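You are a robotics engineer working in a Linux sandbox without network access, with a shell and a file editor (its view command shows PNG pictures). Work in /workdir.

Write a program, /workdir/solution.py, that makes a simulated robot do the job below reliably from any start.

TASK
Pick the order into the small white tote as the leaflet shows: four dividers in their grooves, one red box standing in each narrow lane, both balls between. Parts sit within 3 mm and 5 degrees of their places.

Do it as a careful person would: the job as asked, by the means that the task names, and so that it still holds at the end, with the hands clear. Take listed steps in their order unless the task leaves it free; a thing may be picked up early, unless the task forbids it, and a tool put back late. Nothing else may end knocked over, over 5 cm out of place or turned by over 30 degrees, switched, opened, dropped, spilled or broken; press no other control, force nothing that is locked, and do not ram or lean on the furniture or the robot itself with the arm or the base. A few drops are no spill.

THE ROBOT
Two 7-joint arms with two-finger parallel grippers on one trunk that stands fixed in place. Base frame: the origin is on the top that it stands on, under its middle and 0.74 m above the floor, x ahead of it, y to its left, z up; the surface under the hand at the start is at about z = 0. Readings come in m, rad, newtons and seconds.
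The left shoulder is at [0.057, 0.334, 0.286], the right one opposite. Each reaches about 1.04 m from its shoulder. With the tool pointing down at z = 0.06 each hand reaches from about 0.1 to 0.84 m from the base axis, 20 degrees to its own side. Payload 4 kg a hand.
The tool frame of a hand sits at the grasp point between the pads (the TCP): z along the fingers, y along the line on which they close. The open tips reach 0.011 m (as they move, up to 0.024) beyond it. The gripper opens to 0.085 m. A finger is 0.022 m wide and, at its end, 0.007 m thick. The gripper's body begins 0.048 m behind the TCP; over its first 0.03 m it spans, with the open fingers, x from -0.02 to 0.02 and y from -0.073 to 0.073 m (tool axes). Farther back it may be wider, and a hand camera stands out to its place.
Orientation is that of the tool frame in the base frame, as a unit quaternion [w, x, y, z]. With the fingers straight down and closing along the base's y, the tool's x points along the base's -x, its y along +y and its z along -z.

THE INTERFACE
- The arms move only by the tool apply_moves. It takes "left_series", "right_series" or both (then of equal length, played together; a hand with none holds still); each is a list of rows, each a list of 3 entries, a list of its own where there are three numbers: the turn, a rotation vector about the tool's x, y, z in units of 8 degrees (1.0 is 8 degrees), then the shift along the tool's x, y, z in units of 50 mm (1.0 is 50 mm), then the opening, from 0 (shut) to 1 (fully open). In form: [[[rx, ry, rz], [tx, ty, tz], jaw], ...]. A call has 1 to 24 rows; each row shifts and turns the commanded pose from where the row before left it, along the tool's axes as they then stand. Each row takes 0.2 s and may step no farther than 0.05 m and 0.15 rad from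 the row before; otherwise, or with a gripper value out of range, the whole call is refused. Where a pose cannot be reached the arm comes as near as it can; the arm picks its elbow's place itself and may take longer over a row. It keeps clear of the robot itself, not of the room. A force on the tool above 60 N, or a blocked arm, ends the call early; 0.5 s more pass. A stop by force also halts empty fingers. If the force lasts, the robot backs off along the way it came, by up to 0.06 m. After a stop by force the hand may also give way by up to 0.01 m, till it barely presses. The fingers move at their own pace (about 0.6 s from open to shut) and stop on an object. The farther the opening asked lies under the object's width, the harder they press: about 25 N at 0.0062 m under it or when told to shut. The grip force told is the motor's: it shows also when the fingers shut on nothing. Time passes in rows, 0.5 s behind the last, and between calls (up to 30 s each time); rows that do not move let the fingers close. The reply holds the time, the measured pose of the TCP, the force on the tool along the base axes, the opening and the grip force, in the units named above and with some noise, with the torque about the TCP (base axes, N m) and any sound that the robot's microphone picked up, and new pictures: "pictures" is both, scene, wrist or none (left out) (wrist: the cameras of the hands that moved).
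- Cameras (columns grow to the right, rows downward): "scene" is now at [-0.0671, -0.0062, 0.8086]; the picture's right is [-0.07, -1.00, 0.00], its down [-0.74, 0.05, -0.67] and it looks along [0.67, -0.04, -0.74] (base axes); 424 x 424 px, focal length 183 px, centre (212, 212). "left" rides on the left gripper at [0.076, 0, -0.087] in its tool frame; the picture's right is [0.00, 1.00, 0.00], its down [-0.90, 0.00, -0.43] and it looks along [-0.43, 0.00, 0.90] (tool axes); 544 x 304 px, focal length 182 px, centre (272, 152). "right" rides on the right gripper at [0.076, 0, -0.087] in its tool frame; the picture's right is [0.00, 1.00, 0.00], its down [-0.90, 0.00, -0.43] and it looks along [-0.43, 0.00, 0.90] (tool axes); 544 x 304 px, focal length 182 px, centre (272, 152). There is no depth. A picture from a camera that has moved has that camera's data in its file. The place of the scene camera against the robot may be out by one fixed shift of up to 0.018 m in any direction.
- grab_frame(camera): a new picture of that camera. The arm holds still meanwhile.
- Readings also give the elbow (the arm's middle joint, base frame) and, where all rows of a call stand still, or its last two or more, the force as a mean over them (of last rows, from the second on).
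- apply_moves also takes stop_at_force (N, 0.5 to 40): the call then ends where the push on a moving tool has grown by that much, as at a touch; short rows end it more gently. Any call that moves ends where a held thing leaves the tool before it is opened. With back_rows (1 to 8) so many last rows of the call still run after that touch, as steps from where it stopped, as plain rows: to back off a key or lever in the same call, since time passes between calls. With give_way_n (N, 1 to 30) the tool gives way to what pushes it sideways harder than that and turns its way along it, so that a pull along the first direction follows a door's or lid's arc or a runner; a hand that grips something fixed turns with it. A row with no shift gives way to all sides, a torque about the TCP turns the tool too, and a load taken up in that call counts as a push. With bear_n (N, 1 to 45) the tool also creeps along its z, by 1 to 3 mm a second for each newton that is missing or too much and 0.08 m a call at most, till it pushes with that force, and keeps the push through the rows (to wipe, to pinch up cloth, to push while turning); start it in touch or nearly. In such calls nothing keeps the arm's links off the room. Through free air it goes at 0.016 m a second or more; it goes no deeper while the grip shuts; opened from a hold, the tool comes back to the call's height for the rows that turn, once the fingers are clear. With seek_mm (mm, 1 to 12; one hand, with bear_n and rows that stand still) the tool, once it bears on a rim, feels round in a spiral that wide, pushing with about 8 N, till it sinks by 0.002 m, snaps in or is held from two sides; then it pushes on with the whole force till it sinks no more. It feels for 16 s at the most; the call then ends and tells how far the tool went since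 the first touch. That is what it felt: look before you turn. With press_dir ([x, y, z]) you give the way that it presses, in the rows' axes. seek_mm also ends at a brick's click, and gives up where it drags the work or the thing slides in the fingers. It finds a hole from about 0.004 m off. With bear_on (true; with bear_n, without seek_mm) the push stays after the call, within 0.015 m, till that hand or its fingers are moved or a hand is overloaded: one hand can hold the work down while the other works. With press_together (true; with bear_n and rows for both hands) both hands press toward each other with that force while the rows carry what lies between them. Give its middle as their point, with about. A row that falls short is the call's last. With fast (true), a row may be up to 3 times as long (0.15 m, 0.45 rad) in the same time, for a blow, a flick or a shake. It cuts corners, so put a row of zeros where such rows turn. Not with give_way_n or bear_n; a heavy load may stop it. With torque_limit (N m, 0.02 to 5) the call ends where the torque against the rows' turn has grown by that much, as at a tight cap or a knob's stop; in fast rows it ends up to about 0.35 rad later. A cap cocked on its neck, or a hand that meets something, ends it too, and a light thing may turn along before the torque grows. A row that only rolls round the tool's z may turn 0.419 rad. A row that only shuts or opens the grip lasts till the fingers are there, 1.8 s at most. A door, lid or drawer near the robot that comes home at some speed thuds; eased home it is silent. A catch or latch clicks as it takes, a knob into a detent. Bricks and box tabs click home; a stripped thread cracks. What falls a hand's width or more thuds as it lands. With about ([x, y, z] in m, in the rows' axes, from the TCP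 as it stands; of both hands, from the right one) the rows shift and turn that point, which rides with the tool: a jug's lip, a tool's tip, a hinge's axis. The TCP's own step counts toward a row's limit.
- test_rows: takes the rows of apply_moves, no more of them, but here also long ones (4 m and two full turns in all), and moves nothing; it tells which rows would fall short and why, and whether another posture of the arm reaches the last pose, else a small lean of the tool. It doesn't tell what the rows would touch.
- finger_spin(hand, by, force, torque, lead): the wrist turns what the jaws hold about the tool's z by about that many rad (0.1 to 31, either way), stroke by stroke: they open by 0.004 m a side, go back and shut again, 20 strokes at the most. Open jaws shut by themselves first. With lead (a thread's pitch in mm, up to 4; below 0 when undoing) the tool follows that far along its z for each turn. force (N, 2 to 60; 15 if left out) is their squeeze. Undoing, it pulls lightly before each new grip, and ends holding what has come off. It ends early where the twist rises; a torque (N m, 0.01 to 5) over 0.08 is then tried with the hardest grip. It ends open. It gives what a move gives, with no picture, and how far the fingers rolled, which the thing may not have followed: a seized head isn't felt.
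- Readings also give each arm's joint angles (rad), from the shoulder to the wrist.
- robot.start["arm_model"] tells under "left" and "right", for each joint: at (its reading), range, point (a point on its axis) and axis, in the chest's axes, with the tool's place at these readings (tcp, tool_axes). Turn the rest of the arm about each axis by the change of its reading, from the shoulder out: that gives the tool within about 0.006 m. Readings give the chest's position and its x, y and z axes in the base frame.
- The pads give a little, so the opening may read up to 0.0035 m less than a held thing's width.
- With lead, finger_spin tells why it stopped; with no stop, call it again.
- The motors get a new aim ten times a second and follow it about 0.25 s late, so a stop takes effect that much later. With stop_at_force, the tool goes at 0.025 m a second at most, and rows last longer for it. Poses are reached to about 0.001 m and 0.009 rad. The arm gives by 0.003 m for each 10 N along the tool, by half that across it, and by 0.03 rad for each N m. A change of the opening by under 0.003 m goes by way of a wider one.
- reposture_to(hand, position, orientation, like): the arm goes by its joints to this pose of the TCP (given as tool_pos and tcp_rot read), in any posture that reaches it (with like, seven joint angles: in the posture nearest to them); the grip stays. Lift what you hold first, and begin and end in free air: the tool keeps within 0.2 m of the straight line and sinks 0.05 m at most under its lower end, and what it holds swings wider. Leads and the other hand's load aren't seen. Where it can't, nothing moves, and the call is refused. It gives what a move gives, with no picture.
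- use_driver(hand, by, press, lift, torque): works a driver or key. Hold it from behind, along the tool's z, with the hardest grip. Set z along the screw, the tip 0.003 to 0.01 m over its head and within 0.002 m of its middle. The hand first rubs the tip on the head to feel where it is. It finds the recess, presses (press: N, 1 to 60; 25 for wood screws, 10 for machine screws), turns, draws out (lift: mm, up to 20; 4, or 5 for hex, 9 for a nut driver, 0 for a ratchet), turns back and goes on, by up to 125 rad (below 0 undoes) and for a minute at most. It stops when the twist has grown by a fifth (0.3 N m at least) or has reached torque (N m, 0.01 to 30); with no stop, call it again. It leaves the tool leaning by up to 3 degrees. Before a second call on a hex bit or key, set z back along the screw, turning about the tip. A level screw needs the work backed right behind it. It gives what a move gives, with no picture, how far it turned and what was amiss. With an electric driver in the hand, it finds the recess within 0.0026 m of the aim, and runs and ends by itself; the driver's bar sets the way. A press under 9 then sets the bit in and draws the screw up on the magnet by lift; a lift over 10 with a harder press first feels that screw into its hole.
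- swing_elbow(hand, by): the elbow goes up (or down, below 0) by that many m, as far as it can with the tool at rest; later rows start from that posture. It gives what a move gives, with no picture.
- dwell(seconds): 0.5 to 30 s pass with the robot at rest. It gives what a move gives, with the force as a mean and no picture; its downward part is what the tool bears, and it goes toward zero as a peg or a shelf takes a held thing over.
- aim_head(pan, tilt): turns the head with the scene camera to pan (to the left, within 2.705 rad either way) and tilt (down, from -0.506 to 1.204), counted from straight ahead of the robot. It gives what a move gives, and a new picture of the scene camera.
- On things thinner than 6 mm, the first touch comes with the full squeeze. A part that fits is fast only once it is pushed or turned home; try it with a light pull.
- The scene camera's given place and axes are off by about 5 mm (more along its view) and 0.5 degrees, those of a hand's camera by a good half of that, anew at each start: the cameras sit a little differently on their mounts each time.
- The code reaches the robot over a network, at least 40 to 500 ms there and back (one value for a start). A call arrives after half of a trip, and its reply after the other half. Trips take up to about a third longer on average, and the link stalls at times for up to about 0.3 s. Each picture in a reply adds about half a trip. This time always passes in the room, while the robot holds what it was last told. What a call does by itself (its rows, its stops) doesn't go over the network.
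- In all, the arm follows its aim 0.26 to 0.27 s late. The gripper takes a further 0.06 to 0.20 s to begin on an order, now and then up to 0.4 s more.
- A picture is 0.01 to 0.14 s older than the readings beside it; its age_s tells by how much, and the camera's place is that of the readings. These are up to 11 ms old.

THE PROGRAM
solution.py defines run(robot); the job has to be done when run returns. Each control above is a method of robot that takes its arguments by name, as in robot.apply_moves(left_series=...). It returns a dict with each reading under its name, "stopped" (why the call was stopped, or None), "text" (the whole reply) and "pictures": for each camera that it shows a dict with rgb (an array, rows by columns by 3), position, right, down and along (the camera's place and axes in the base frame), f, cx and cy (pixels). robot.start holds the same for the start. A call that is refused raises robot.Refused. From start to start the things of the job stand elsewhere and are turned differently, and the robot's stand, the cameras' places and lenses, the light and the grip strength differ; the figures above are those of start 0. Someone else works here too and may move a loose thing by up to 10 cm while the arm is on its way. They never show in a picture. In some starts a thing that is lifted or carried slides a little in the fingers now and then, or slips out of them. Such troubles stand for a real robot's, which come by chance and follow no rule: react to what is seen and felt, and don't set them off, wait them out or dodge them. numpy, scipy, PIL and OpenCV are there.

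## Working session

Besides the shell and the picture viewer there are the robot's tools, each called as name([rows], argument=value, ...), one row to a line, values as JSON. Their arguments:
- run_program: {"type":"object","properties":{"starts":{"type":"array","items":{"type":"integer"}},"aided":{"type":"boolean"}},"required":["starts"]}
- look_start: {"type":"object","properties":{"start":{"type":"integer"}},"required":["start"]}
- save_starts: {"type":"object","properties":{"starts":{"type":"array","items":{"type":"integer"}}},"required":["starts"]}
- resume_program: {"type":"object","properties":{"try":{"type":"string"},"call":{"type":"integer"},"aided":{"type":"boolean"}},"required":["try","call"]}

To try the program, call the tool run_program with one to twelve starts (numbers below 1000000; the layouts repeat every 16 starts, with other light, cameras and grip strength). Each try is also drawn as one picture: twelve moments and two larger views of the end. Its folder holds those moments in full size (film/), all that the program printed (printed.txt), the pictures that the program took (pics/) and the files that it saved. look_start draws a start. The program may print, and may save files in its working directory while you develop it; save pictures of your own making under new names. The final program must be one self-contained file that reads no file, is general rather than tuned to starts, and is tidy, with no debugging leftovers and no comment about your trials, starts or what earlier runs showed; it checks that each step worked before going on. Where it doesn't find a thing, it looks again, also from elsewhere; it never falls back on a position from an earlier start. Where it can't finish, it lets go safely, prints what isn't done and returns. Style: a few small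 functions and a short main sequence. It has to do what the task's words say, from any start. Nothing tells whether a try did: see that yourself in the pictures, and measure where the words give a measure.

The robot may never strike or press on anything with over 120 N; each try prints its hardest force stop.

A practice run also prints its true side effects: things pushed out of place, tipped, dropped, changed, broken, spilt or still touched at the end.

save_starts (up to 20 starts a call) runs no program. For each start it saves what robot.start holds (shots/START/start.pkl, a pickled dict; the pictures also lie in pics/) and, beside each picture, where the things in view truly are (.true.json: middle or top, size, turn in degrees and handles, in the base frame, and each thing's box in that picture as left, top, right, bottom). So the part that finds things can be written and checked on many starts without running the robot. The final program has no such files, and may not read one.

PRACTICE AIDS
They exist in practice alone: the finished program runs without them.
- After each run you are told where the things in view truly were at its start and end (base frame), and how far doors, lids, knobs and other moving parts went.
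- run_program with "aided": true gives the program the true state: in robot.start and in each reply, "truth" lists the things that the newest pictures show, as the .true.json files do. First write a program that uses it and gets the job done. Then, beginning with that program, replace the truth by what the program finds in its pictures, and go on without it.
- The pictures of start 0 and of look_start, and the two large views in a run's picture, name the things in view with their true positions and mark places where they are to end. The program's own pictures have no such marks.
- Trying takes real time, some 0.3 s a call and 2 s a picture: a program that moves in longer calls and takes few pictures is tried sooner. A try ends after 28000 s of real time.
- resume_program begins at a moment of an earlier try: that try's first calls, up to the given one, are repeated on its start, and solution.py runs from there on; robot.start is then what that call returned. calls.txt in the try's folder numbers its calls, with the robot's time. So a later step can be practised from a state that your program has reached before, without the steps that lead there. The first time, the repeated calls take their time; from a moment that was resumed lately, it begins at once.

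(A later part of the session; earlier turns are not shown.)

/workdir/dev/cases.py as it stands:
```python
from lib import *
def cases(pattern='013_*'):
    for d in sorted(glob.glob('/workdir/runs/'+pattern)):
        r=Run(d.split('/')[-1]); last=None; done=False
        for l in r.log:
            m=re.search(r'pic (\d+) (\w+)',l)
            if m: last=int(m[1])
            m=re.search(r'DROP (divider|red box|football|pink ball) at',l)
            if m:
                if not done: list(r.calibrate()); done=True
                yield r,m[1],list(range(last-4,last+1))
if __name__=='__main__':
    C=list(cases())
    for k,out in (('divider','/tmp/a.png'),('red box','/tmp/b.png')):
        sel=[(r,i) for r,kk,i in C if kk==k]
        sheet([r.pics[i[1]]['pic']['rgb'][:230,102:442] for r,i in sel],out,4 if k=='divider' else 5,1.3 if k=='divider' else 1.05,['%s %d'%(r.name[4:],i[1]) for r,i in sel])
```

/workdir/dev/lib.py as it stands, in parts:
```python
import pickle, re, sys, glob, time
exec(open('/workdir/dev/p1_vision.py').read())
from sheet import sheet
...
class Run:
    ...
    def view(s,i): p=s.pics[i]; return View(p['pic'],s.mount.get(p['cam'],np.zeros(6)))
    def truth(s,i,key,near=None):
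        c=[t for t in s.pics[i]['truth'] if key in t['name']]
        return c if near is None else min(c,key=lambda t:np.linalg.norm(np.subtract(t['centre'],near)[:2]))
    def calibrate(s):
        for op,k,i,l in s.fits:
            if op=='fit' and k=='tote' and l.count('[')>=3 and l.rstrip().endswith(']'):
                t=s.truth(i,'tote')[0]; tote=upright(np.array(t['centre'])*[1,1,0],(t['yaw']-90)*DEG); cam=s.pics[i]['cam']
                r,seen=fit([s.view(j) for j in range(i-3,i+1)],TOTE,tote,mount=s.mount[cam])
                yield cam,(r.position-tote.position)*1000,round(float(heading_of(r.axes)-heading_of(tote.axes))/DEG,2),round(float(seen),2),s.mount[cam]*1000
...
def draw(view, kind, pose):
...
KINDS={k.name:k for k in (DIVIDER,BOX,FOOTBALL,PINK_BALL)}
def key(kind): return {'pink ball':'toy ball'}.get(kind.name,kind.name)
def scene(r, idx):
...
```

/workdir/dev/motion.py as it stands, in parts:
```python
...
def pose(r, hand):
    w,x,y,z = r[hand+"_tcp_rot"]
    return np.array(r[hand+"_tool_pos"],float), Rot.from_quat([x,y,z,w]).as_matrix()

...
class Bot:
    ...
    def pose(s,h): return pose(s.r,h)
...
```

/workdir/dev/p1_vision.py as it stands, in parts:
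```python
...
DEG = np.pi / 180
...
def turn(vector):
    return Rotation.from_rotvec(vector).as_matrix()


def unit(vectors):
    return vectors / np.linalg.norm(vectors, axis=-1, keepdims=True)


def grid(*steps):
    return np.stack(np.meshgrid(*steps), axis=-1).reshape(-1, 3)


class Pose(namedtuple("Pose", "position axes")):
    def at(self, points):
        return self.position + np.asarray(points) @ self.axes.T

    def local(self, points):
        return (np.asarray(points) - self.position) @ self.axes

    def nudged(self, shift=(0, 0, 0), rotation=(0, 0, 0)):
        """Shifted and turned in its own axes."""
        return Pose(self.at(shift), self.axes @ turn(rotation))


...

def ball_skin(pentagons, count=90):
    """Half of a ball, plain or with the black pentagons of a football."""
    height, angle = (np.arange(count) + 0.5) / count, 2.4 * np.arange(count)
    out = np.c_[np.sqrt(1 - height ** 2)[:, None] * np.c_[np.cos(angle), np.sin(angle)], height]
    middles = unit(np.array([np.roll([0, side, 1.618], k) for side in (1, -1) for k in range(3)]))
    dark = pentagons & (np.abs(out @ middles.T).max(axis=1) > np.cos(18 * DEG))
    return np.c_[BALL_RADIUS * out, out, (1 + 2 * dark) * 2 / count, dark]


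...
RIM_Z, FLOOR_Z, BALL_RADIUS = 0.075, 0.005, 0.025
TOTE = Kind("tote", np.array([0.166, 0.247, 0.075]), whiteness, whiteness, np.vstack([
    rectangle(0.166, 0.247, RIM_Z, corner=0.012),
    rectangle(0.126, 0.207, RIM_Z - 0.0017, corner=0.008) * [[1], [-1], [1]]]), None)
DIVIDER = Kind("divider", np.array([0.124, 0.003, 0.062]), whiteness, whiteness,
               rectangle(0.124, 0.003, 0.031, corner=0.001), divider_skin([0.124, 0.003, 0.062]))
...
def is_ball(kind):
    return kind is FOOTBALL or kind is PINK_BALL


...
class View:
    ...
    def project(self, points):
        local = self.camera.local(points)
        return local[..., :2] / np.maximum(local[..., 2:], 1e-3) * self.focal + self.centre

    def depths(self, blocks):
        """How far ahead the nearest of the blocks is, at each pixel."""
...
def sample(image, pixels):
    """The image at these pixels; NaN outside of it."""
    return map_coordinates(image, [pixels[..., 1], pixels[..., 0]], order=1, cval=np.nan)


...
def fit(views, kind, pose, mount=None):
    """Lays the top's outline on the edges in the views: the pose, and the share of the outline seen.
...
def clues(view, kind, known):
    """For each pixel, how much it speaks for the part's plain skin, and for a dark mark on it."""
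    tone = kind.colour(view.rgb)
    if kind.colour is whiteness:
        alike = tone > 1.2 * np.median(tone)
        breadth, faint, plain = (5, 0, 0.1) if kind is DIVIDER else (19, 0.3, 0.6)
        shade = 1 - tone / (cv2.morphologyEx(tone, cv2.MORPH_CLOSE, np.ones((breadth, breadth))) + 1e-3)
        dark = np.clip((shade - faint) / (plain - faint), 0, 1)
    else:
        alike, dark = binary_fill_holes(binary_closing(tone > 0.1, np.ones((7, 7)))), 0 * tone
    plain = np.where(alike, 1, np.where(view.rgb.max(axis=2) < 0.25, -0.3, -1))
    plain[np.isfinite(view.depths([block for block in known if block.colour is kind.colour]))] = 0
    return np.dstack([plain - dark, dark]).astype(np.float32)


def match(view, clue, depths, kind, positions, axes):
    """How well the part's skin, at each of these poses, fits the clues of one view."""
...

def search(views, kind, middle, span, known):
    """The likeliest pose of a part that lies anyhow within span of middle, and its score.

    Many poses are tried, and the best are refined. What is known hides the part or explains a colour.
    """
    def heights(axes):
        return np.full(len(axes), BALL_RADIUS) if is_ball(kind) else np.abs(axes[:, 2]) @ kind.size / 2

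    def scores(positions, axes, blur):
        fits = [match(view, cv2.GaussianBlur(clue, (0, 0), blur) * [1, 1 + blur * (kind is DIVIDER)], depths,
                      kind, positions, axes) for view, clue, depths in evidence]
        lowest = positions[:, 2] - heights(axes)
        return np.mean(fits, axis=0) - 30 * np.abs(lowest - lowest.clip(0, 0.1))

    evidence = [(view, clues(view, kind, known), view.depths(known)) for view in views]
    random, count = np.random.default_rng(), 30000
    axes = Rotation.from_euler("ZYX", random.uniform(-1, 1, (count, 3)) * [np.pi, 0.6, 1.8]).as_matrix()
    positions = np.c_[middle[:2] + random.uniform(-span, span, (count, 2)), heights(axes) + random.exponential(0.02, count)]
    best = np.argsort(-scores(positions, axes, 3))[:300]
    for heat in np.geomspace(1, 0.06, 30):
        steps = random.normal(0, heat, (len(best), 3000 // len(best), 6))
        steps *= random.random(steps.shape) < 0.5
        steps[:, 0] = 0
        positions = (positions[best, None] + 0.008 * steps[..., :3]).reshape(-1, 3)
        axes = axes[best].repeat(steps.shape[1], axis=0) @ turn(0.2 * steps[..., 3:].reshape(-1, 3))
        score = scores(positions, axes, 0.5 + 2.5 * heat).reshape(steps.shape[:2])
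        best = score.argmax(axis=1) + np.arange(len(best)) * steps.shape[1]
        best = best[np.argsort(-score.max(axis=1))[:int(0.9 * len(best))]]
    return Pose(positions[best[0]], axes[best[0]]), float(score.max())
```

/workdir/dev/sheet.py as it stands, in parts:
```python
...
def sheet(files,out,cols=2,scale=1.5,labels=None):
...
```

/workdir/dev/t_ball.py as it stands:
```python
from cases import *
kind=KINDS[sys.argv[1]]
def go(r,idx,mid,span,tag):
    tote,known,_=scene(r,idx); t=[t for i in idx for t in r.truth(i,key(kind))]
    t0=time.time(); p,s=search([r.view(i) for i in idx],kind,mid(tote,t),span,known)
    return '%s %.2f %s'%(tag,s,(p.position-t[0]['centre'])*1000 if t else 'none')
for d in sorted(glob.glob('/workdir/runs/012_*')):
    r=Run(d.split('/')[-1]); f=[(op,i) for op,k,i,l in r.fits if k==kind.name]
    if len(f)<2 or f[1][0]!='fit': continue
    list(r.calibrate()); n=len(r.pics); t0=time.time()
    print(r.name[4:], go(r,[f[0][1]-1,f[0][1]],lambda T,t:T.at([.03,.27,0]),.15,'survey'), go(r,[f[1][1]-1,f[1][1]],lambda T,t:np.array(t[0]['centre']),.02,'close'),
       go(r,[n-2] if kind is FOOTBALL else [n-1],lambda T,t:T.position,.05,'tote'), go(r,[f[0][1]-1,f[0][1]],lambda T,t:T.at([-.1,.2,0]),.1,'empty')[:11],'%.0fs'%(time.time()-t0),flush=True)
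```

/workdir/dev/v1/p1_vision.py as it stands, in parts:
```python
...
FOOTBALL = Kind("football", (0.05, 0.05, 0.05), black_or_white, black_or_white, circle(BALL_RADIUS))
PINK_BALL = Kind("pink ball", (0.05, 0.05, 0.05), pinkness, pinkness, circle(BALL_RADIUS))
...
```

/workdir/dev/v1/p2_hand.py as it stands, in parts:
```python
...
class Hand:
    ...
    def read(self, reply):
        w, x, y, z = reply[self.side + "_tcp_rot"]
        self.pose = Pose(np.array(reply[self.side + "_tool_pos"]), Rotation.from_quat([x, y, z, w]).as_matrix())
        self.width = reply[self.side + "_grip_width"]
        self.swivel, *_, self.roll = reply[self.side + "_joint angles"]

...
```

```bash
cd /workdir/dev; python - <<'E'
import re
s=open('p1_vision.py').read()
s=s.replace("""        breadth, faint, plain = (5, 0, 0.1) if kind is DIVIDER else (19, 0.3, 0.6)
        shade = 1 - tone / (cv2.morphologyEx(tone, cv2.MORPH_CLOSE, np.ones((breadth, breadth))) + 1e-3)
        dark = np.clip((shade - faint) / (plain - faint), 0, 1)
""","""        breadth, faint, deep = (5, 0, 0.1) if kind is DIVIDER else (19, 0.3, 0.6)
        red = view.rgb[..., 0] + 0.001
        shade = 1 - red / cv2.morphologyEx(red, cv2.MORPH_CLOSE, np.ones((breadth, breadth)))
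        dark = np.clip((shade - faint) / (deep - faint), 0, 1)
""")
a=s.index("def search(")
s=s[:a]+'''def search(views, kind, ground, room, known):
    """The likeliest pose of a part that lies anyhow, and its score.

    It may be off the ground's middle, and above it, by as much as room says. Many poses are tried
    and the best are refined. What is known may hide the part, or account for its colour.
    """
    def heights(axes):
        return Z * (BALL_RADIUS if is_ball(kind) else np.abs(axes[:, 2:]) @ kind.size / 2)

    def scores(positions, axes, blur):
        fits = [match(view, cv2.GaussianBlur(clue, (0, 0), blur) * [1, 1 + blur * (kind is DIVIDER)], depths,
                      kind, positions, axes) for view, clue, depths in evidence]
        feet = ground.local(positions - heights(axes))
        return np.mean(fits, axis=0) - 100 * np.abs(feet - feet.clip(least, room)).sum(axis=1)

    evidence = [(view, clues(view, kind, known), view.depths(known)) for view in views]
    random, count, least = np.random.default_rng(), 30000, np.multiply(room, [-1, -1, 0])
    axes = Rotation.from_euler("ZYX", random.uniform(-1, 1, (count, 3)) * [np.pi, 0.6, 1.8]).as_matrix()
    positions = ground.at(least + (room - least) * random.random((count, 3)) ** [1, 1, 3]) + heights(axes)
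    best = np.argsort(-scores(positions, axes, 3))[:300]
    for heat in np.geomspace(1, 0.06, 30):
        steps = random.normal(0, heat, (len(best), 3000 // len(best), 6))
        steps *= random.random(steps.shape) < 0.5
        steps[:, 0] = 0
        positions = (positions[best, None] + 0.008 * steps[..., :3]).reshape(-1, 3)
        axes = axes[best].repeat(steps.shape[1], axis=0) @ turn(0.2 * steps[..., 3:].reshape(-1, 3))
        score = scores(positions, axes, 0.5 + 2.5 * heat).reshape(steps.shape[:2])
        best = score.argmax(axis=1) + np.arange(len(best)) * steps.shape[1]
        best = best[np.argsort(-score.max(axis=1))[:int(0.9 * len(best))]]
    return Pose(positions[best[0]], axes[best[0]]), float(score.max())
'''
open('p1_vision.py','w').write(s)
s=open('t_ball.py').read()
s=s.replace("mid(tote,t),span,known","Pose(mid(tote,t),tote.axes),span,known").replace("[.03,.27,0]),.15","[.06,.27,0]),(.17,.15,.1)").replace("np.array(t[0]['centre']),.02","np.array(t[0]['centre'])*[1,1,0],(.02,.02,.02)").replace("T.position,.05","T.at([0,0,.005]),(.04,.012,0)").replace("[-.1,.2,0]),.1,","[-.03,.2,0]),(.08,.15,.1),")
open('t_ball.py','w').write(s)
E
export OMP_NUM_THREADS=1; python t_ball.py football > /tmp/o1 & python t_ball.py "pink ball" > /tmp/o2; wait; cat /tmp/o1; echo; cat /tmp/o2
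```

```text
start10 survey 1.48 [ -6.8 -97.7  96. ] close 1.11 [-0.8  1.6 -2.1] tote 0.70 [-0.4  0.1  0. ] empty 0.52  29s
start12 survey 1.11 [ 0.3 -0.8  2.3] close 1.12 [0.6 0.5 0.9] tote 0.67 [ 0.5 -2.   0. ] empty 0.52  28s
start13 survey 1.11 [ -1.6 -62.9  91.7] close 1.06 [-1.3  0.3 -1.1] tote 0.67 [-0.3 -0.7  0. ] empty 1.01  25s
start2 survey 1.01 [-0.   0.5  1. ] close 0.97 [-1.9  1.2 -0.8] tote 0.65 [-1.4  2.6 -0. ] empty 0.85  23s
start4 survey 1.05 [1.  0.6 1. ] close 1.04 [ 0.2  0.9 -1.1] tote 0.65 [-0.4 -1.9 -0. ] empty 0.53  24s
start5 survey 0.94 [ 0.7 -0.8  0.2] close 0.88 [-1.2  1.8 -1.2] tote 0.59 [1.8 2.1 0. ] empty 0.59  25s
start7 survey 1.12 [0.8 0.1 0.9] close 1.10 [-0.1  1.6 -3. ] tote 0.69 [ 1.1 -1.7  0. ] empty 0.58  27s

start10 survey 0.99 [-1.   0.4  1.4] close 1.00 [0.  0.1 3.8] tote 1.00 [-1.8  0.   0. ] empty 0.06  23s
start12 survey 0.93 [-0.  -1.2 -3.3] close 0.94 [ 0.1 -0.5 -1.8] tote 0.97 [-1.6 -1.2  0. ] empty 0.04  20s
start13 survey 0.99 [-0.1 -0.4  2.1] close 0.99 [ 0.2 -0.5  3.5] tote 0.96 [-1.5 -0.1  0. ] empty 0.04  24s
start2 survey 0.89 [-1.3 -0.5 -2.7] close 0.93 [-1.7 -0.2 -1. ] tote 0.98 [-2.   0.2  0. ] empty 0.04  24s
start4 survey 0.69 [ 0.5  0.  -3.8] close 0.95 [ 0.3 -0.4 -2.7] tote 0.93 [-2.3 -0.2  0. ] empty 0.03  22s
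start5 survey 0.99 [-1.2 -0.1  2.5] close 1.01 [-0.2 -0.1  3.2] tote 0.99 [-1.3  0.8  0. ] empty 0.04  24s
start7 survey 0.93 [ 0.3 -0.  -1.5] close 0.95 [-0.3 -0.1 -2.2] tote 0.94 [ 0.2 -0.4  0. ] empty 0.03  23s
```

```bash
cd /workdir/dev; cat > t_ring.py <<'E'
from cases import *
def limb(views, pose, rise):
    angles = np.linspace(0, 2 * np.pi, 90, endpoint=False); ring = np.c_[np.cos(angles), np.sin(angles), 0 * angles]
    middle = pose.position
    for step in (0.001, 0.0003):
        near = step * np.arange(-4, 5)
        middles = middle + grid(near, near, near * rise / 0.004 if rise else 0); score = 0
        for view in views:
            sight = view.camera.position - middle
            side = unit(np.cross(sight, view.camera.axes[:, 1]))
            out = ring @ np.array([side, np.cross(unit(sight), side), Z]) / np.sqrt(1 - BALL_RADIUS ** 2 / (sight @ sight))
            d = 0.7 * np.linalg.norm(sight) / view.focal
            a, b = (view.project(middles[:, None] + r * out) for r in (BALL_RADIUS - d, BALL_RADIUS + d))
            diff = np.sqrt(sum((sample(c, a) - sample(c, b)) ** 2 for c in np.log(view.rgb + .05).transpose(2, 0, 1)))
            score = score + np.sqrt(np.nan_to_num(diff)).mean(axis=1)
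        middle = middles[score.argmax()]
    return middle, score.max() / len(views)
rng=np.random.default_rng(0)
for kind in (FOOTBALL,PINK_BALL):
  for d in sorted(glob.glob('/workdir/runs/012_*')):
    r=Run(d.split('/')[-1]); f=[(op,i) for op,k,i,l in r.fits if k==kind.name]
    if len(f)<2 or f[1][0]!='fit': continue
    list(r.calibrate()); n=len(r.pics); o=[]
    for idx,rise in (([f[1][1]-1,f[1][1]],.004),([f[1][1]],0),([n-2] if kind is FOOTBALL else [n-1],0),([n-1],0)):
        t=np.array(r.truth(idx[-1],key(kind))[0]['centre']); m,s=limb([r.view(i) for i in idx],Pose(t+rng.uniform(-.0025,.0025,3)*[1,1,rise>0],0),rise); o.append('%s %.2f'%((m-t)*1000,s))
    print(r.name[4:],*o)
E
python t_ring.py; python - <<'E'
import sys; sys.path.insert(0,'/workdir/dev')
from cases import *
ims=[]
for n in (10,13,2):
    r=Run('012_start%d'%n); list(r.calibrate()); i=[i for op,k,i,l in r.fits if k=='football'][0]; tote,known,_=scene(r,[i-1,i]); V=[r.view(i-1),r.view(i)]
    p,s=search(V,FOOTBALL,tote.nudged([-.03,.2,0]),(.08,.15,.1),known); print(s,tote.local(p.position)*1000); ims+=[draw(v,FOOTBALL,p) for v in V]
sheet(ims,'/tmp/a.png',6,1)
E
```

```text
start10 [-1.6  1.1 -6.2] 0.80 [-1. -0.  0.] 0.75 [-0.2  0.7  0. ] 0.54 [ 0.2 -0.4  0. ] 0.56
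start12 [-0.9  0.4 -3.2] 0.70 [-0.8 -0.8  0. ] 0.68 [ 0.7 -1.   0. ] 0.51 [ 0.1 -2.5  0. ] 0.56
start13 [-1.7  0.7 -2.7] 0.67 [-1.3  0.2  0. ] 0.63 [ 1.9 -4.3  0. ] 0.51 [ 1.7 -3.3  0. ] 0.56
start2 [-2.7  1.2 -1.7] 0.66 [-1.7  1.4  0. ] 0.66 [-1.2 -0.2  0. ] 0.50 [ 6.3 -0.7  0. ] 0.45
start4 [-0.7  1.  -2.8] 0.65 [-0.6 -0.1  0. ] 0.66 [ 2.6 -4.4  0. ] 0.47 [ 0.8 -5.9  0. ] 0.50
start5 [-1.9  1.2 -1.8] 0.59 [-1.6  1.   0. ] 0.60 [-4.9  5.9  0. ] 0.44 [ 2.3 -4.3  0. ] 0.41
start7 [ 0.   1.  -4.2] 0.69 [0.6 0.9 0. ] 0.68 [ 1.9 -2.9  0. ] 0.54 [ 2.  -4.5  0. ] 0.53
start10 [-0.1  0.5  1.4] 0.52 [-0.2  0.4  0. ] 0.52 [-1.6  0.3  0. ] 0.56 [-1.5  0.4  0. ] 0.56
start12 [ 0.5 -0.6  2.2] 0.54 [ 0.  -0.4  0. ] 0.52 [-1.8 -0.9  0. ] 0.56 [-1.8 -1.   0. ] 0.56
start13 [ 0.  -0.5  2.3] 0.48 [-0.7 -0.2  0. ] 0.47 [-1.7  0.1  0. ] 0.57 [-1.6  0.3  0. ] 0.57
start2 [-1.1 -0.   3.1] 0.53 [-1.4  0.2  0. ] 0.52 [-2.1  0.6  0. ] 0.48 [-2.1  0.4  0. ] 0.48
start4 [ 0.8 -0.4  2.6] 0.52 [ 0.6 -0.1  0. ] 0.50 [-2.6 -0.7  0. ] 0.54 [-2.5 -0.7  0. ] 0.54
start5 [-0.5  0.3  2.9] 0.47 [-1.1  0.3  0. ] 0.46 [-1.2  0.6  0. ] 0.44 [-0.9  0.6  0. ] 0.44
start7 [ 0.2 -0.2  2.1] 0.53 [0.1 0.1 0. ] 0.52 [-0.1 -0.3  0. ] 0.54 [-0.3 -0.5  0. ] 0.54
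0.5126614094583452 [-18. 108. 125.]
1.00385560002627 [-96.8 113.6 121. ]
0.8666679162836153 [-66.3  53.9 121.7]
```

View /tmp/a.png

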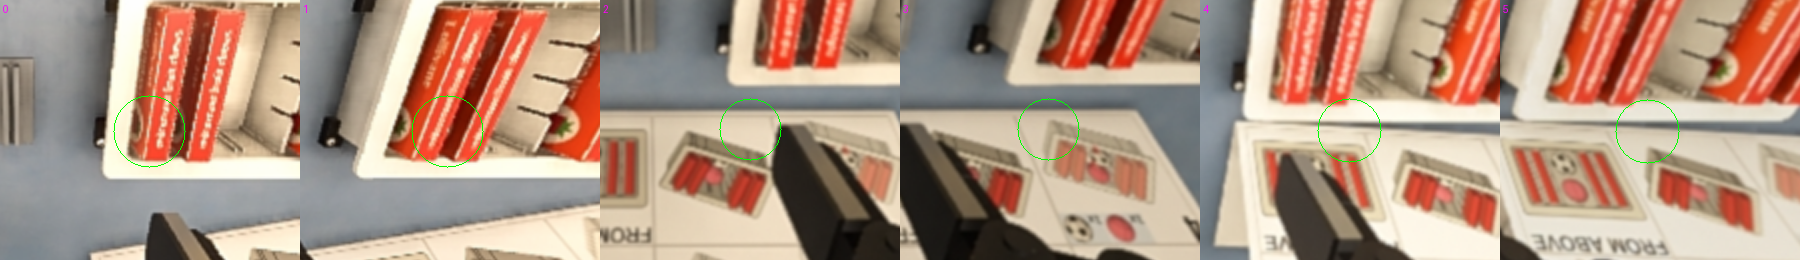

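```bash
cd /workdir/dev; python - <<'E'
s=open('p1_vision.py').read()
s=s.replace("""        fits = [match(view, cv2.GaussianBlur(clue, (0, 0), blur) * [1, 1 + blur * (kind is DIVIDER)], depths,
                      kind, positions, axes) for view, clue, depths in evidence]
""","""        lenient = np.array([1, 1 + blur * (kind is DIVIDER)], np.float32)
        fits = [match(view, cv2.GaussianBlur(clue, (0, 0), blur) * lenient - [0, 0.3 / blur], depths, kind, positions, axes)
                for view, clue, depths in evidence]
""").replace("count=90","count=160").replace("(1 + 2 * dark) * 2 / count","(1 + 3 * dark) * 2 / count")
open('p1_vision.py','w').write(s)
s=open('t_ball.py').read()
s=s.replace("""    t0=time.time(); p,s=search""","""    if tag=='tote':
        seen=fit([r.view(idx[0])],TOTE,tote)[0]; t=[{'centre':seen.at(tote.local(t[0]['centre']))}]
    t0=time.time(); p,s=search""")
open('t_ball.py','w').write(s)
E
cat > t_part.py <<'E'
from cases import *
want=sys.argv[1:]; ims=[];lab=[]
for r,k,idx in cases():
    if k not in want: continue
    kind=KINDS[k]; tote,known,stray=scene(r,idx); stray=[t for kk,t in stray if kk is kind] if not is_ball(kind) else [t for i in idx for t in r.truth(i,key(kind))][:1]
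    if len(stray)>1: continue
    views=[r.view(i) for i in idx]; y=tote.local(views[1].camera.position)[1]
    t0=time.time(); p,s=search(views,kind,tote.nudged([.03,y,0]),(.14,.15,.1),known); t=stray[0] if stray else None
    print(r.name[4:],idx[1],k,'%.2f'%s,t and tote.local(t['centre'])*1000,'err',t and (p.position-t['centre'])*1000,'tilt %.0f'%(np.arccos(abs(p.axes[2,1]))/DEG),t and t['tilt'],'%.0fs'%(time.time()-t0),flush=True)
E
export OMP_NUM_THREADS=1; (python t_ball.py football; python t_part.py football "pink ball") > /tmp/o1 & python t_part.py divider "red box" > /tmp/o2; wait; cat /tmp/o1; echo; cat /tmp/o2
```

```text
Still running in the background as job /tmp/bash_jobs.1000/fce547c6c345 (pid 3435).
```

```bash
sleep 120; cat /tmp/o1; echo; cat /tmp/o2
```

```text
start10 survey 0.51 [ -3.9 -97.9  96. ] close 0.81 [-0.6  1.5 -1.3] tote 0.38 [-0.2 -0.2  0. ] empty 0.05  50s
start12 survey 0.78 [ 0.6 -1.1 -0.1] close 0.79 [-0.4 -0.2 -3.4] tote 0.36 [-0.3 -0.5  0. ] empty 0.07  51s
start13 survey 0.68 [ 0.9 -2.7 -1.1] close 0.73 [-0.8  0.9 -3. ] tote 0.36 [-0.8  0.2 -0. ] empty 0.16  50s
start2 survey 0.63 [-1.3  0.2  1.3] close 0.63 [-1.8  1.4 -2.3] tote 0.31 [-1.8  0.1 -0. ] empty 0.05  48s
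start4 survey 0.68 [ 1.1  0.  -0.6] close 0.71 [ 0.3  0.8 -3.3] tote 0.32 [-0.7 -0.6  0. ] empty 0.01  46s
start5 survey 0.51 [0.9 0.9 1.3] close 0.52 [-1.6  0.9 -4. ] tote 0.25 [0.6 1.3 0. ] empty 0.03  48s
start7 survey 0.77 [0.4 1.  0.1] close 0.77 [-0.4  1.1 -3.4] tote 0.37 [-1.3 -0.2  0. ] empty 0.01  47s
start16 33 football 0.22 [-14.  83.  89.] err [-1.5  0.2  0.3] tilt 46 135 30s
start16 42 pink ball 0.90 [-68. 157.  25.] err [ 1.4 -0.5  0.6] tilt 40 99 30s
start21 34 football -0.08 [ 36. 413.  25.] err [-105.5 -392.2    6. ] tilt 19 3 31s
start21 43 pink ball -0.05 [150.  90.  25.] err [-2.5 48.  57.2] tilt 85 119 31s
start22 33 football -0.14 [ 911.5 -207.2 -715. ] err [-469.7  863.   788. ] tilt 6 63 33s
start22 42 pink ball 0.92 [ 31.1 198.   25. ] err [-1.3 -0.4  0. ] tilt 52 174 32s
start24 37 football 0.30 [-34.  -8.  30.] err [-0.1 -0.9 -0.7] tilt 52 70 32s
start24 46 pink ball 0.84 [ 14. 170.  25.] err [-0.  -0.7  0.1] tilt 33 102 31s
start29 39 football -0.14 [ 54. 412.  25.] err [ -76.7 -322.9   37.1] tilt 21 9 32s
start29 48 pink ball 0.95 [-58. 163.  25.] err [-0.2  0.3  1.7] tilt 28 142 31s

start16 24 red box 0.54 [-1. 17. 51.] err [1.2 0.9 0.7] tilt 68 112 17s
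start18 10 divider 1.31 [-47. 158.   4.] err [-0.7  0.4  1.8] tilt 4 85 16s
start18 30 red box 0.80 [  -2. -153.   44.] err [-1.2  0.4 -0.5] tilt 58 120 15s
start19 8 divider 1.01 [  0. -52.  34.] err [ 1.3 -0.7  1.3] tilt 23 95 17s
start19 28 red box 0.93 [  -9. -170.   26.] err [ 0.4 -1.5  2. ] tilt 16 22 15s
start20 10 divider 0.99 [ -1. -15.  36.] err [1.1 0.8 3.2] tilt 27 90 17s
start20 30 red box 0.46 [   0. -164.   45.] err [1.4 0.5 4.2] tilt 89 90 14s
start21 25 red box 0.67 [ 0. -3. 46.] err [-0.9  0.1  3.3] tilt 46 131 15s
start22 24 red box 0.79 [   2.1 -169.    26. ] err [1.7 2.6 5.7] tilt 23 22 17s
start23 12 divider 0.85 [  4. 149.   9.] err [ -0.1 -27.7   9.8] tilt 17 76 16s
start23 32 red box 0.48 [  17. -151.   45.] err [-0.1  2.   2.8] tilt 89 90 14s
start24 28 red box 0.96 [   1. -204.   34.] err [ 0.5 -1.   1. ] tilt 1 0 15s
start26 12 divider 0.94 [ 0. 67. 29.] err [-0.1 -0.4  1.4] tilt 17 90 16s
start26 32 red box 0.01 None err None tilt 76 None 15s
start26 39 red box 0.92 [  -2. -408.   27.] err [ 0.2  0.4 -1.7] tilt 19 23 14s
start28 12 divider 1.26 [-22. 150.   4.] err [0.3 0.2 6.2] tilt 9 85 16s
start28 32 red box 0.83 [   0. -152.   44.] err [0.5 1.1 0.3] tilt 60 119 14s
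start28 38 red box 0.73 [   0. -152.   44.] err [0.6 0.5 0.4] tilt 60 119 14s
start29 30 red box 1.01 [ -12. -197.   34.] err [-2.8 -1.3 -2.1] tilt 3 0 14s
```

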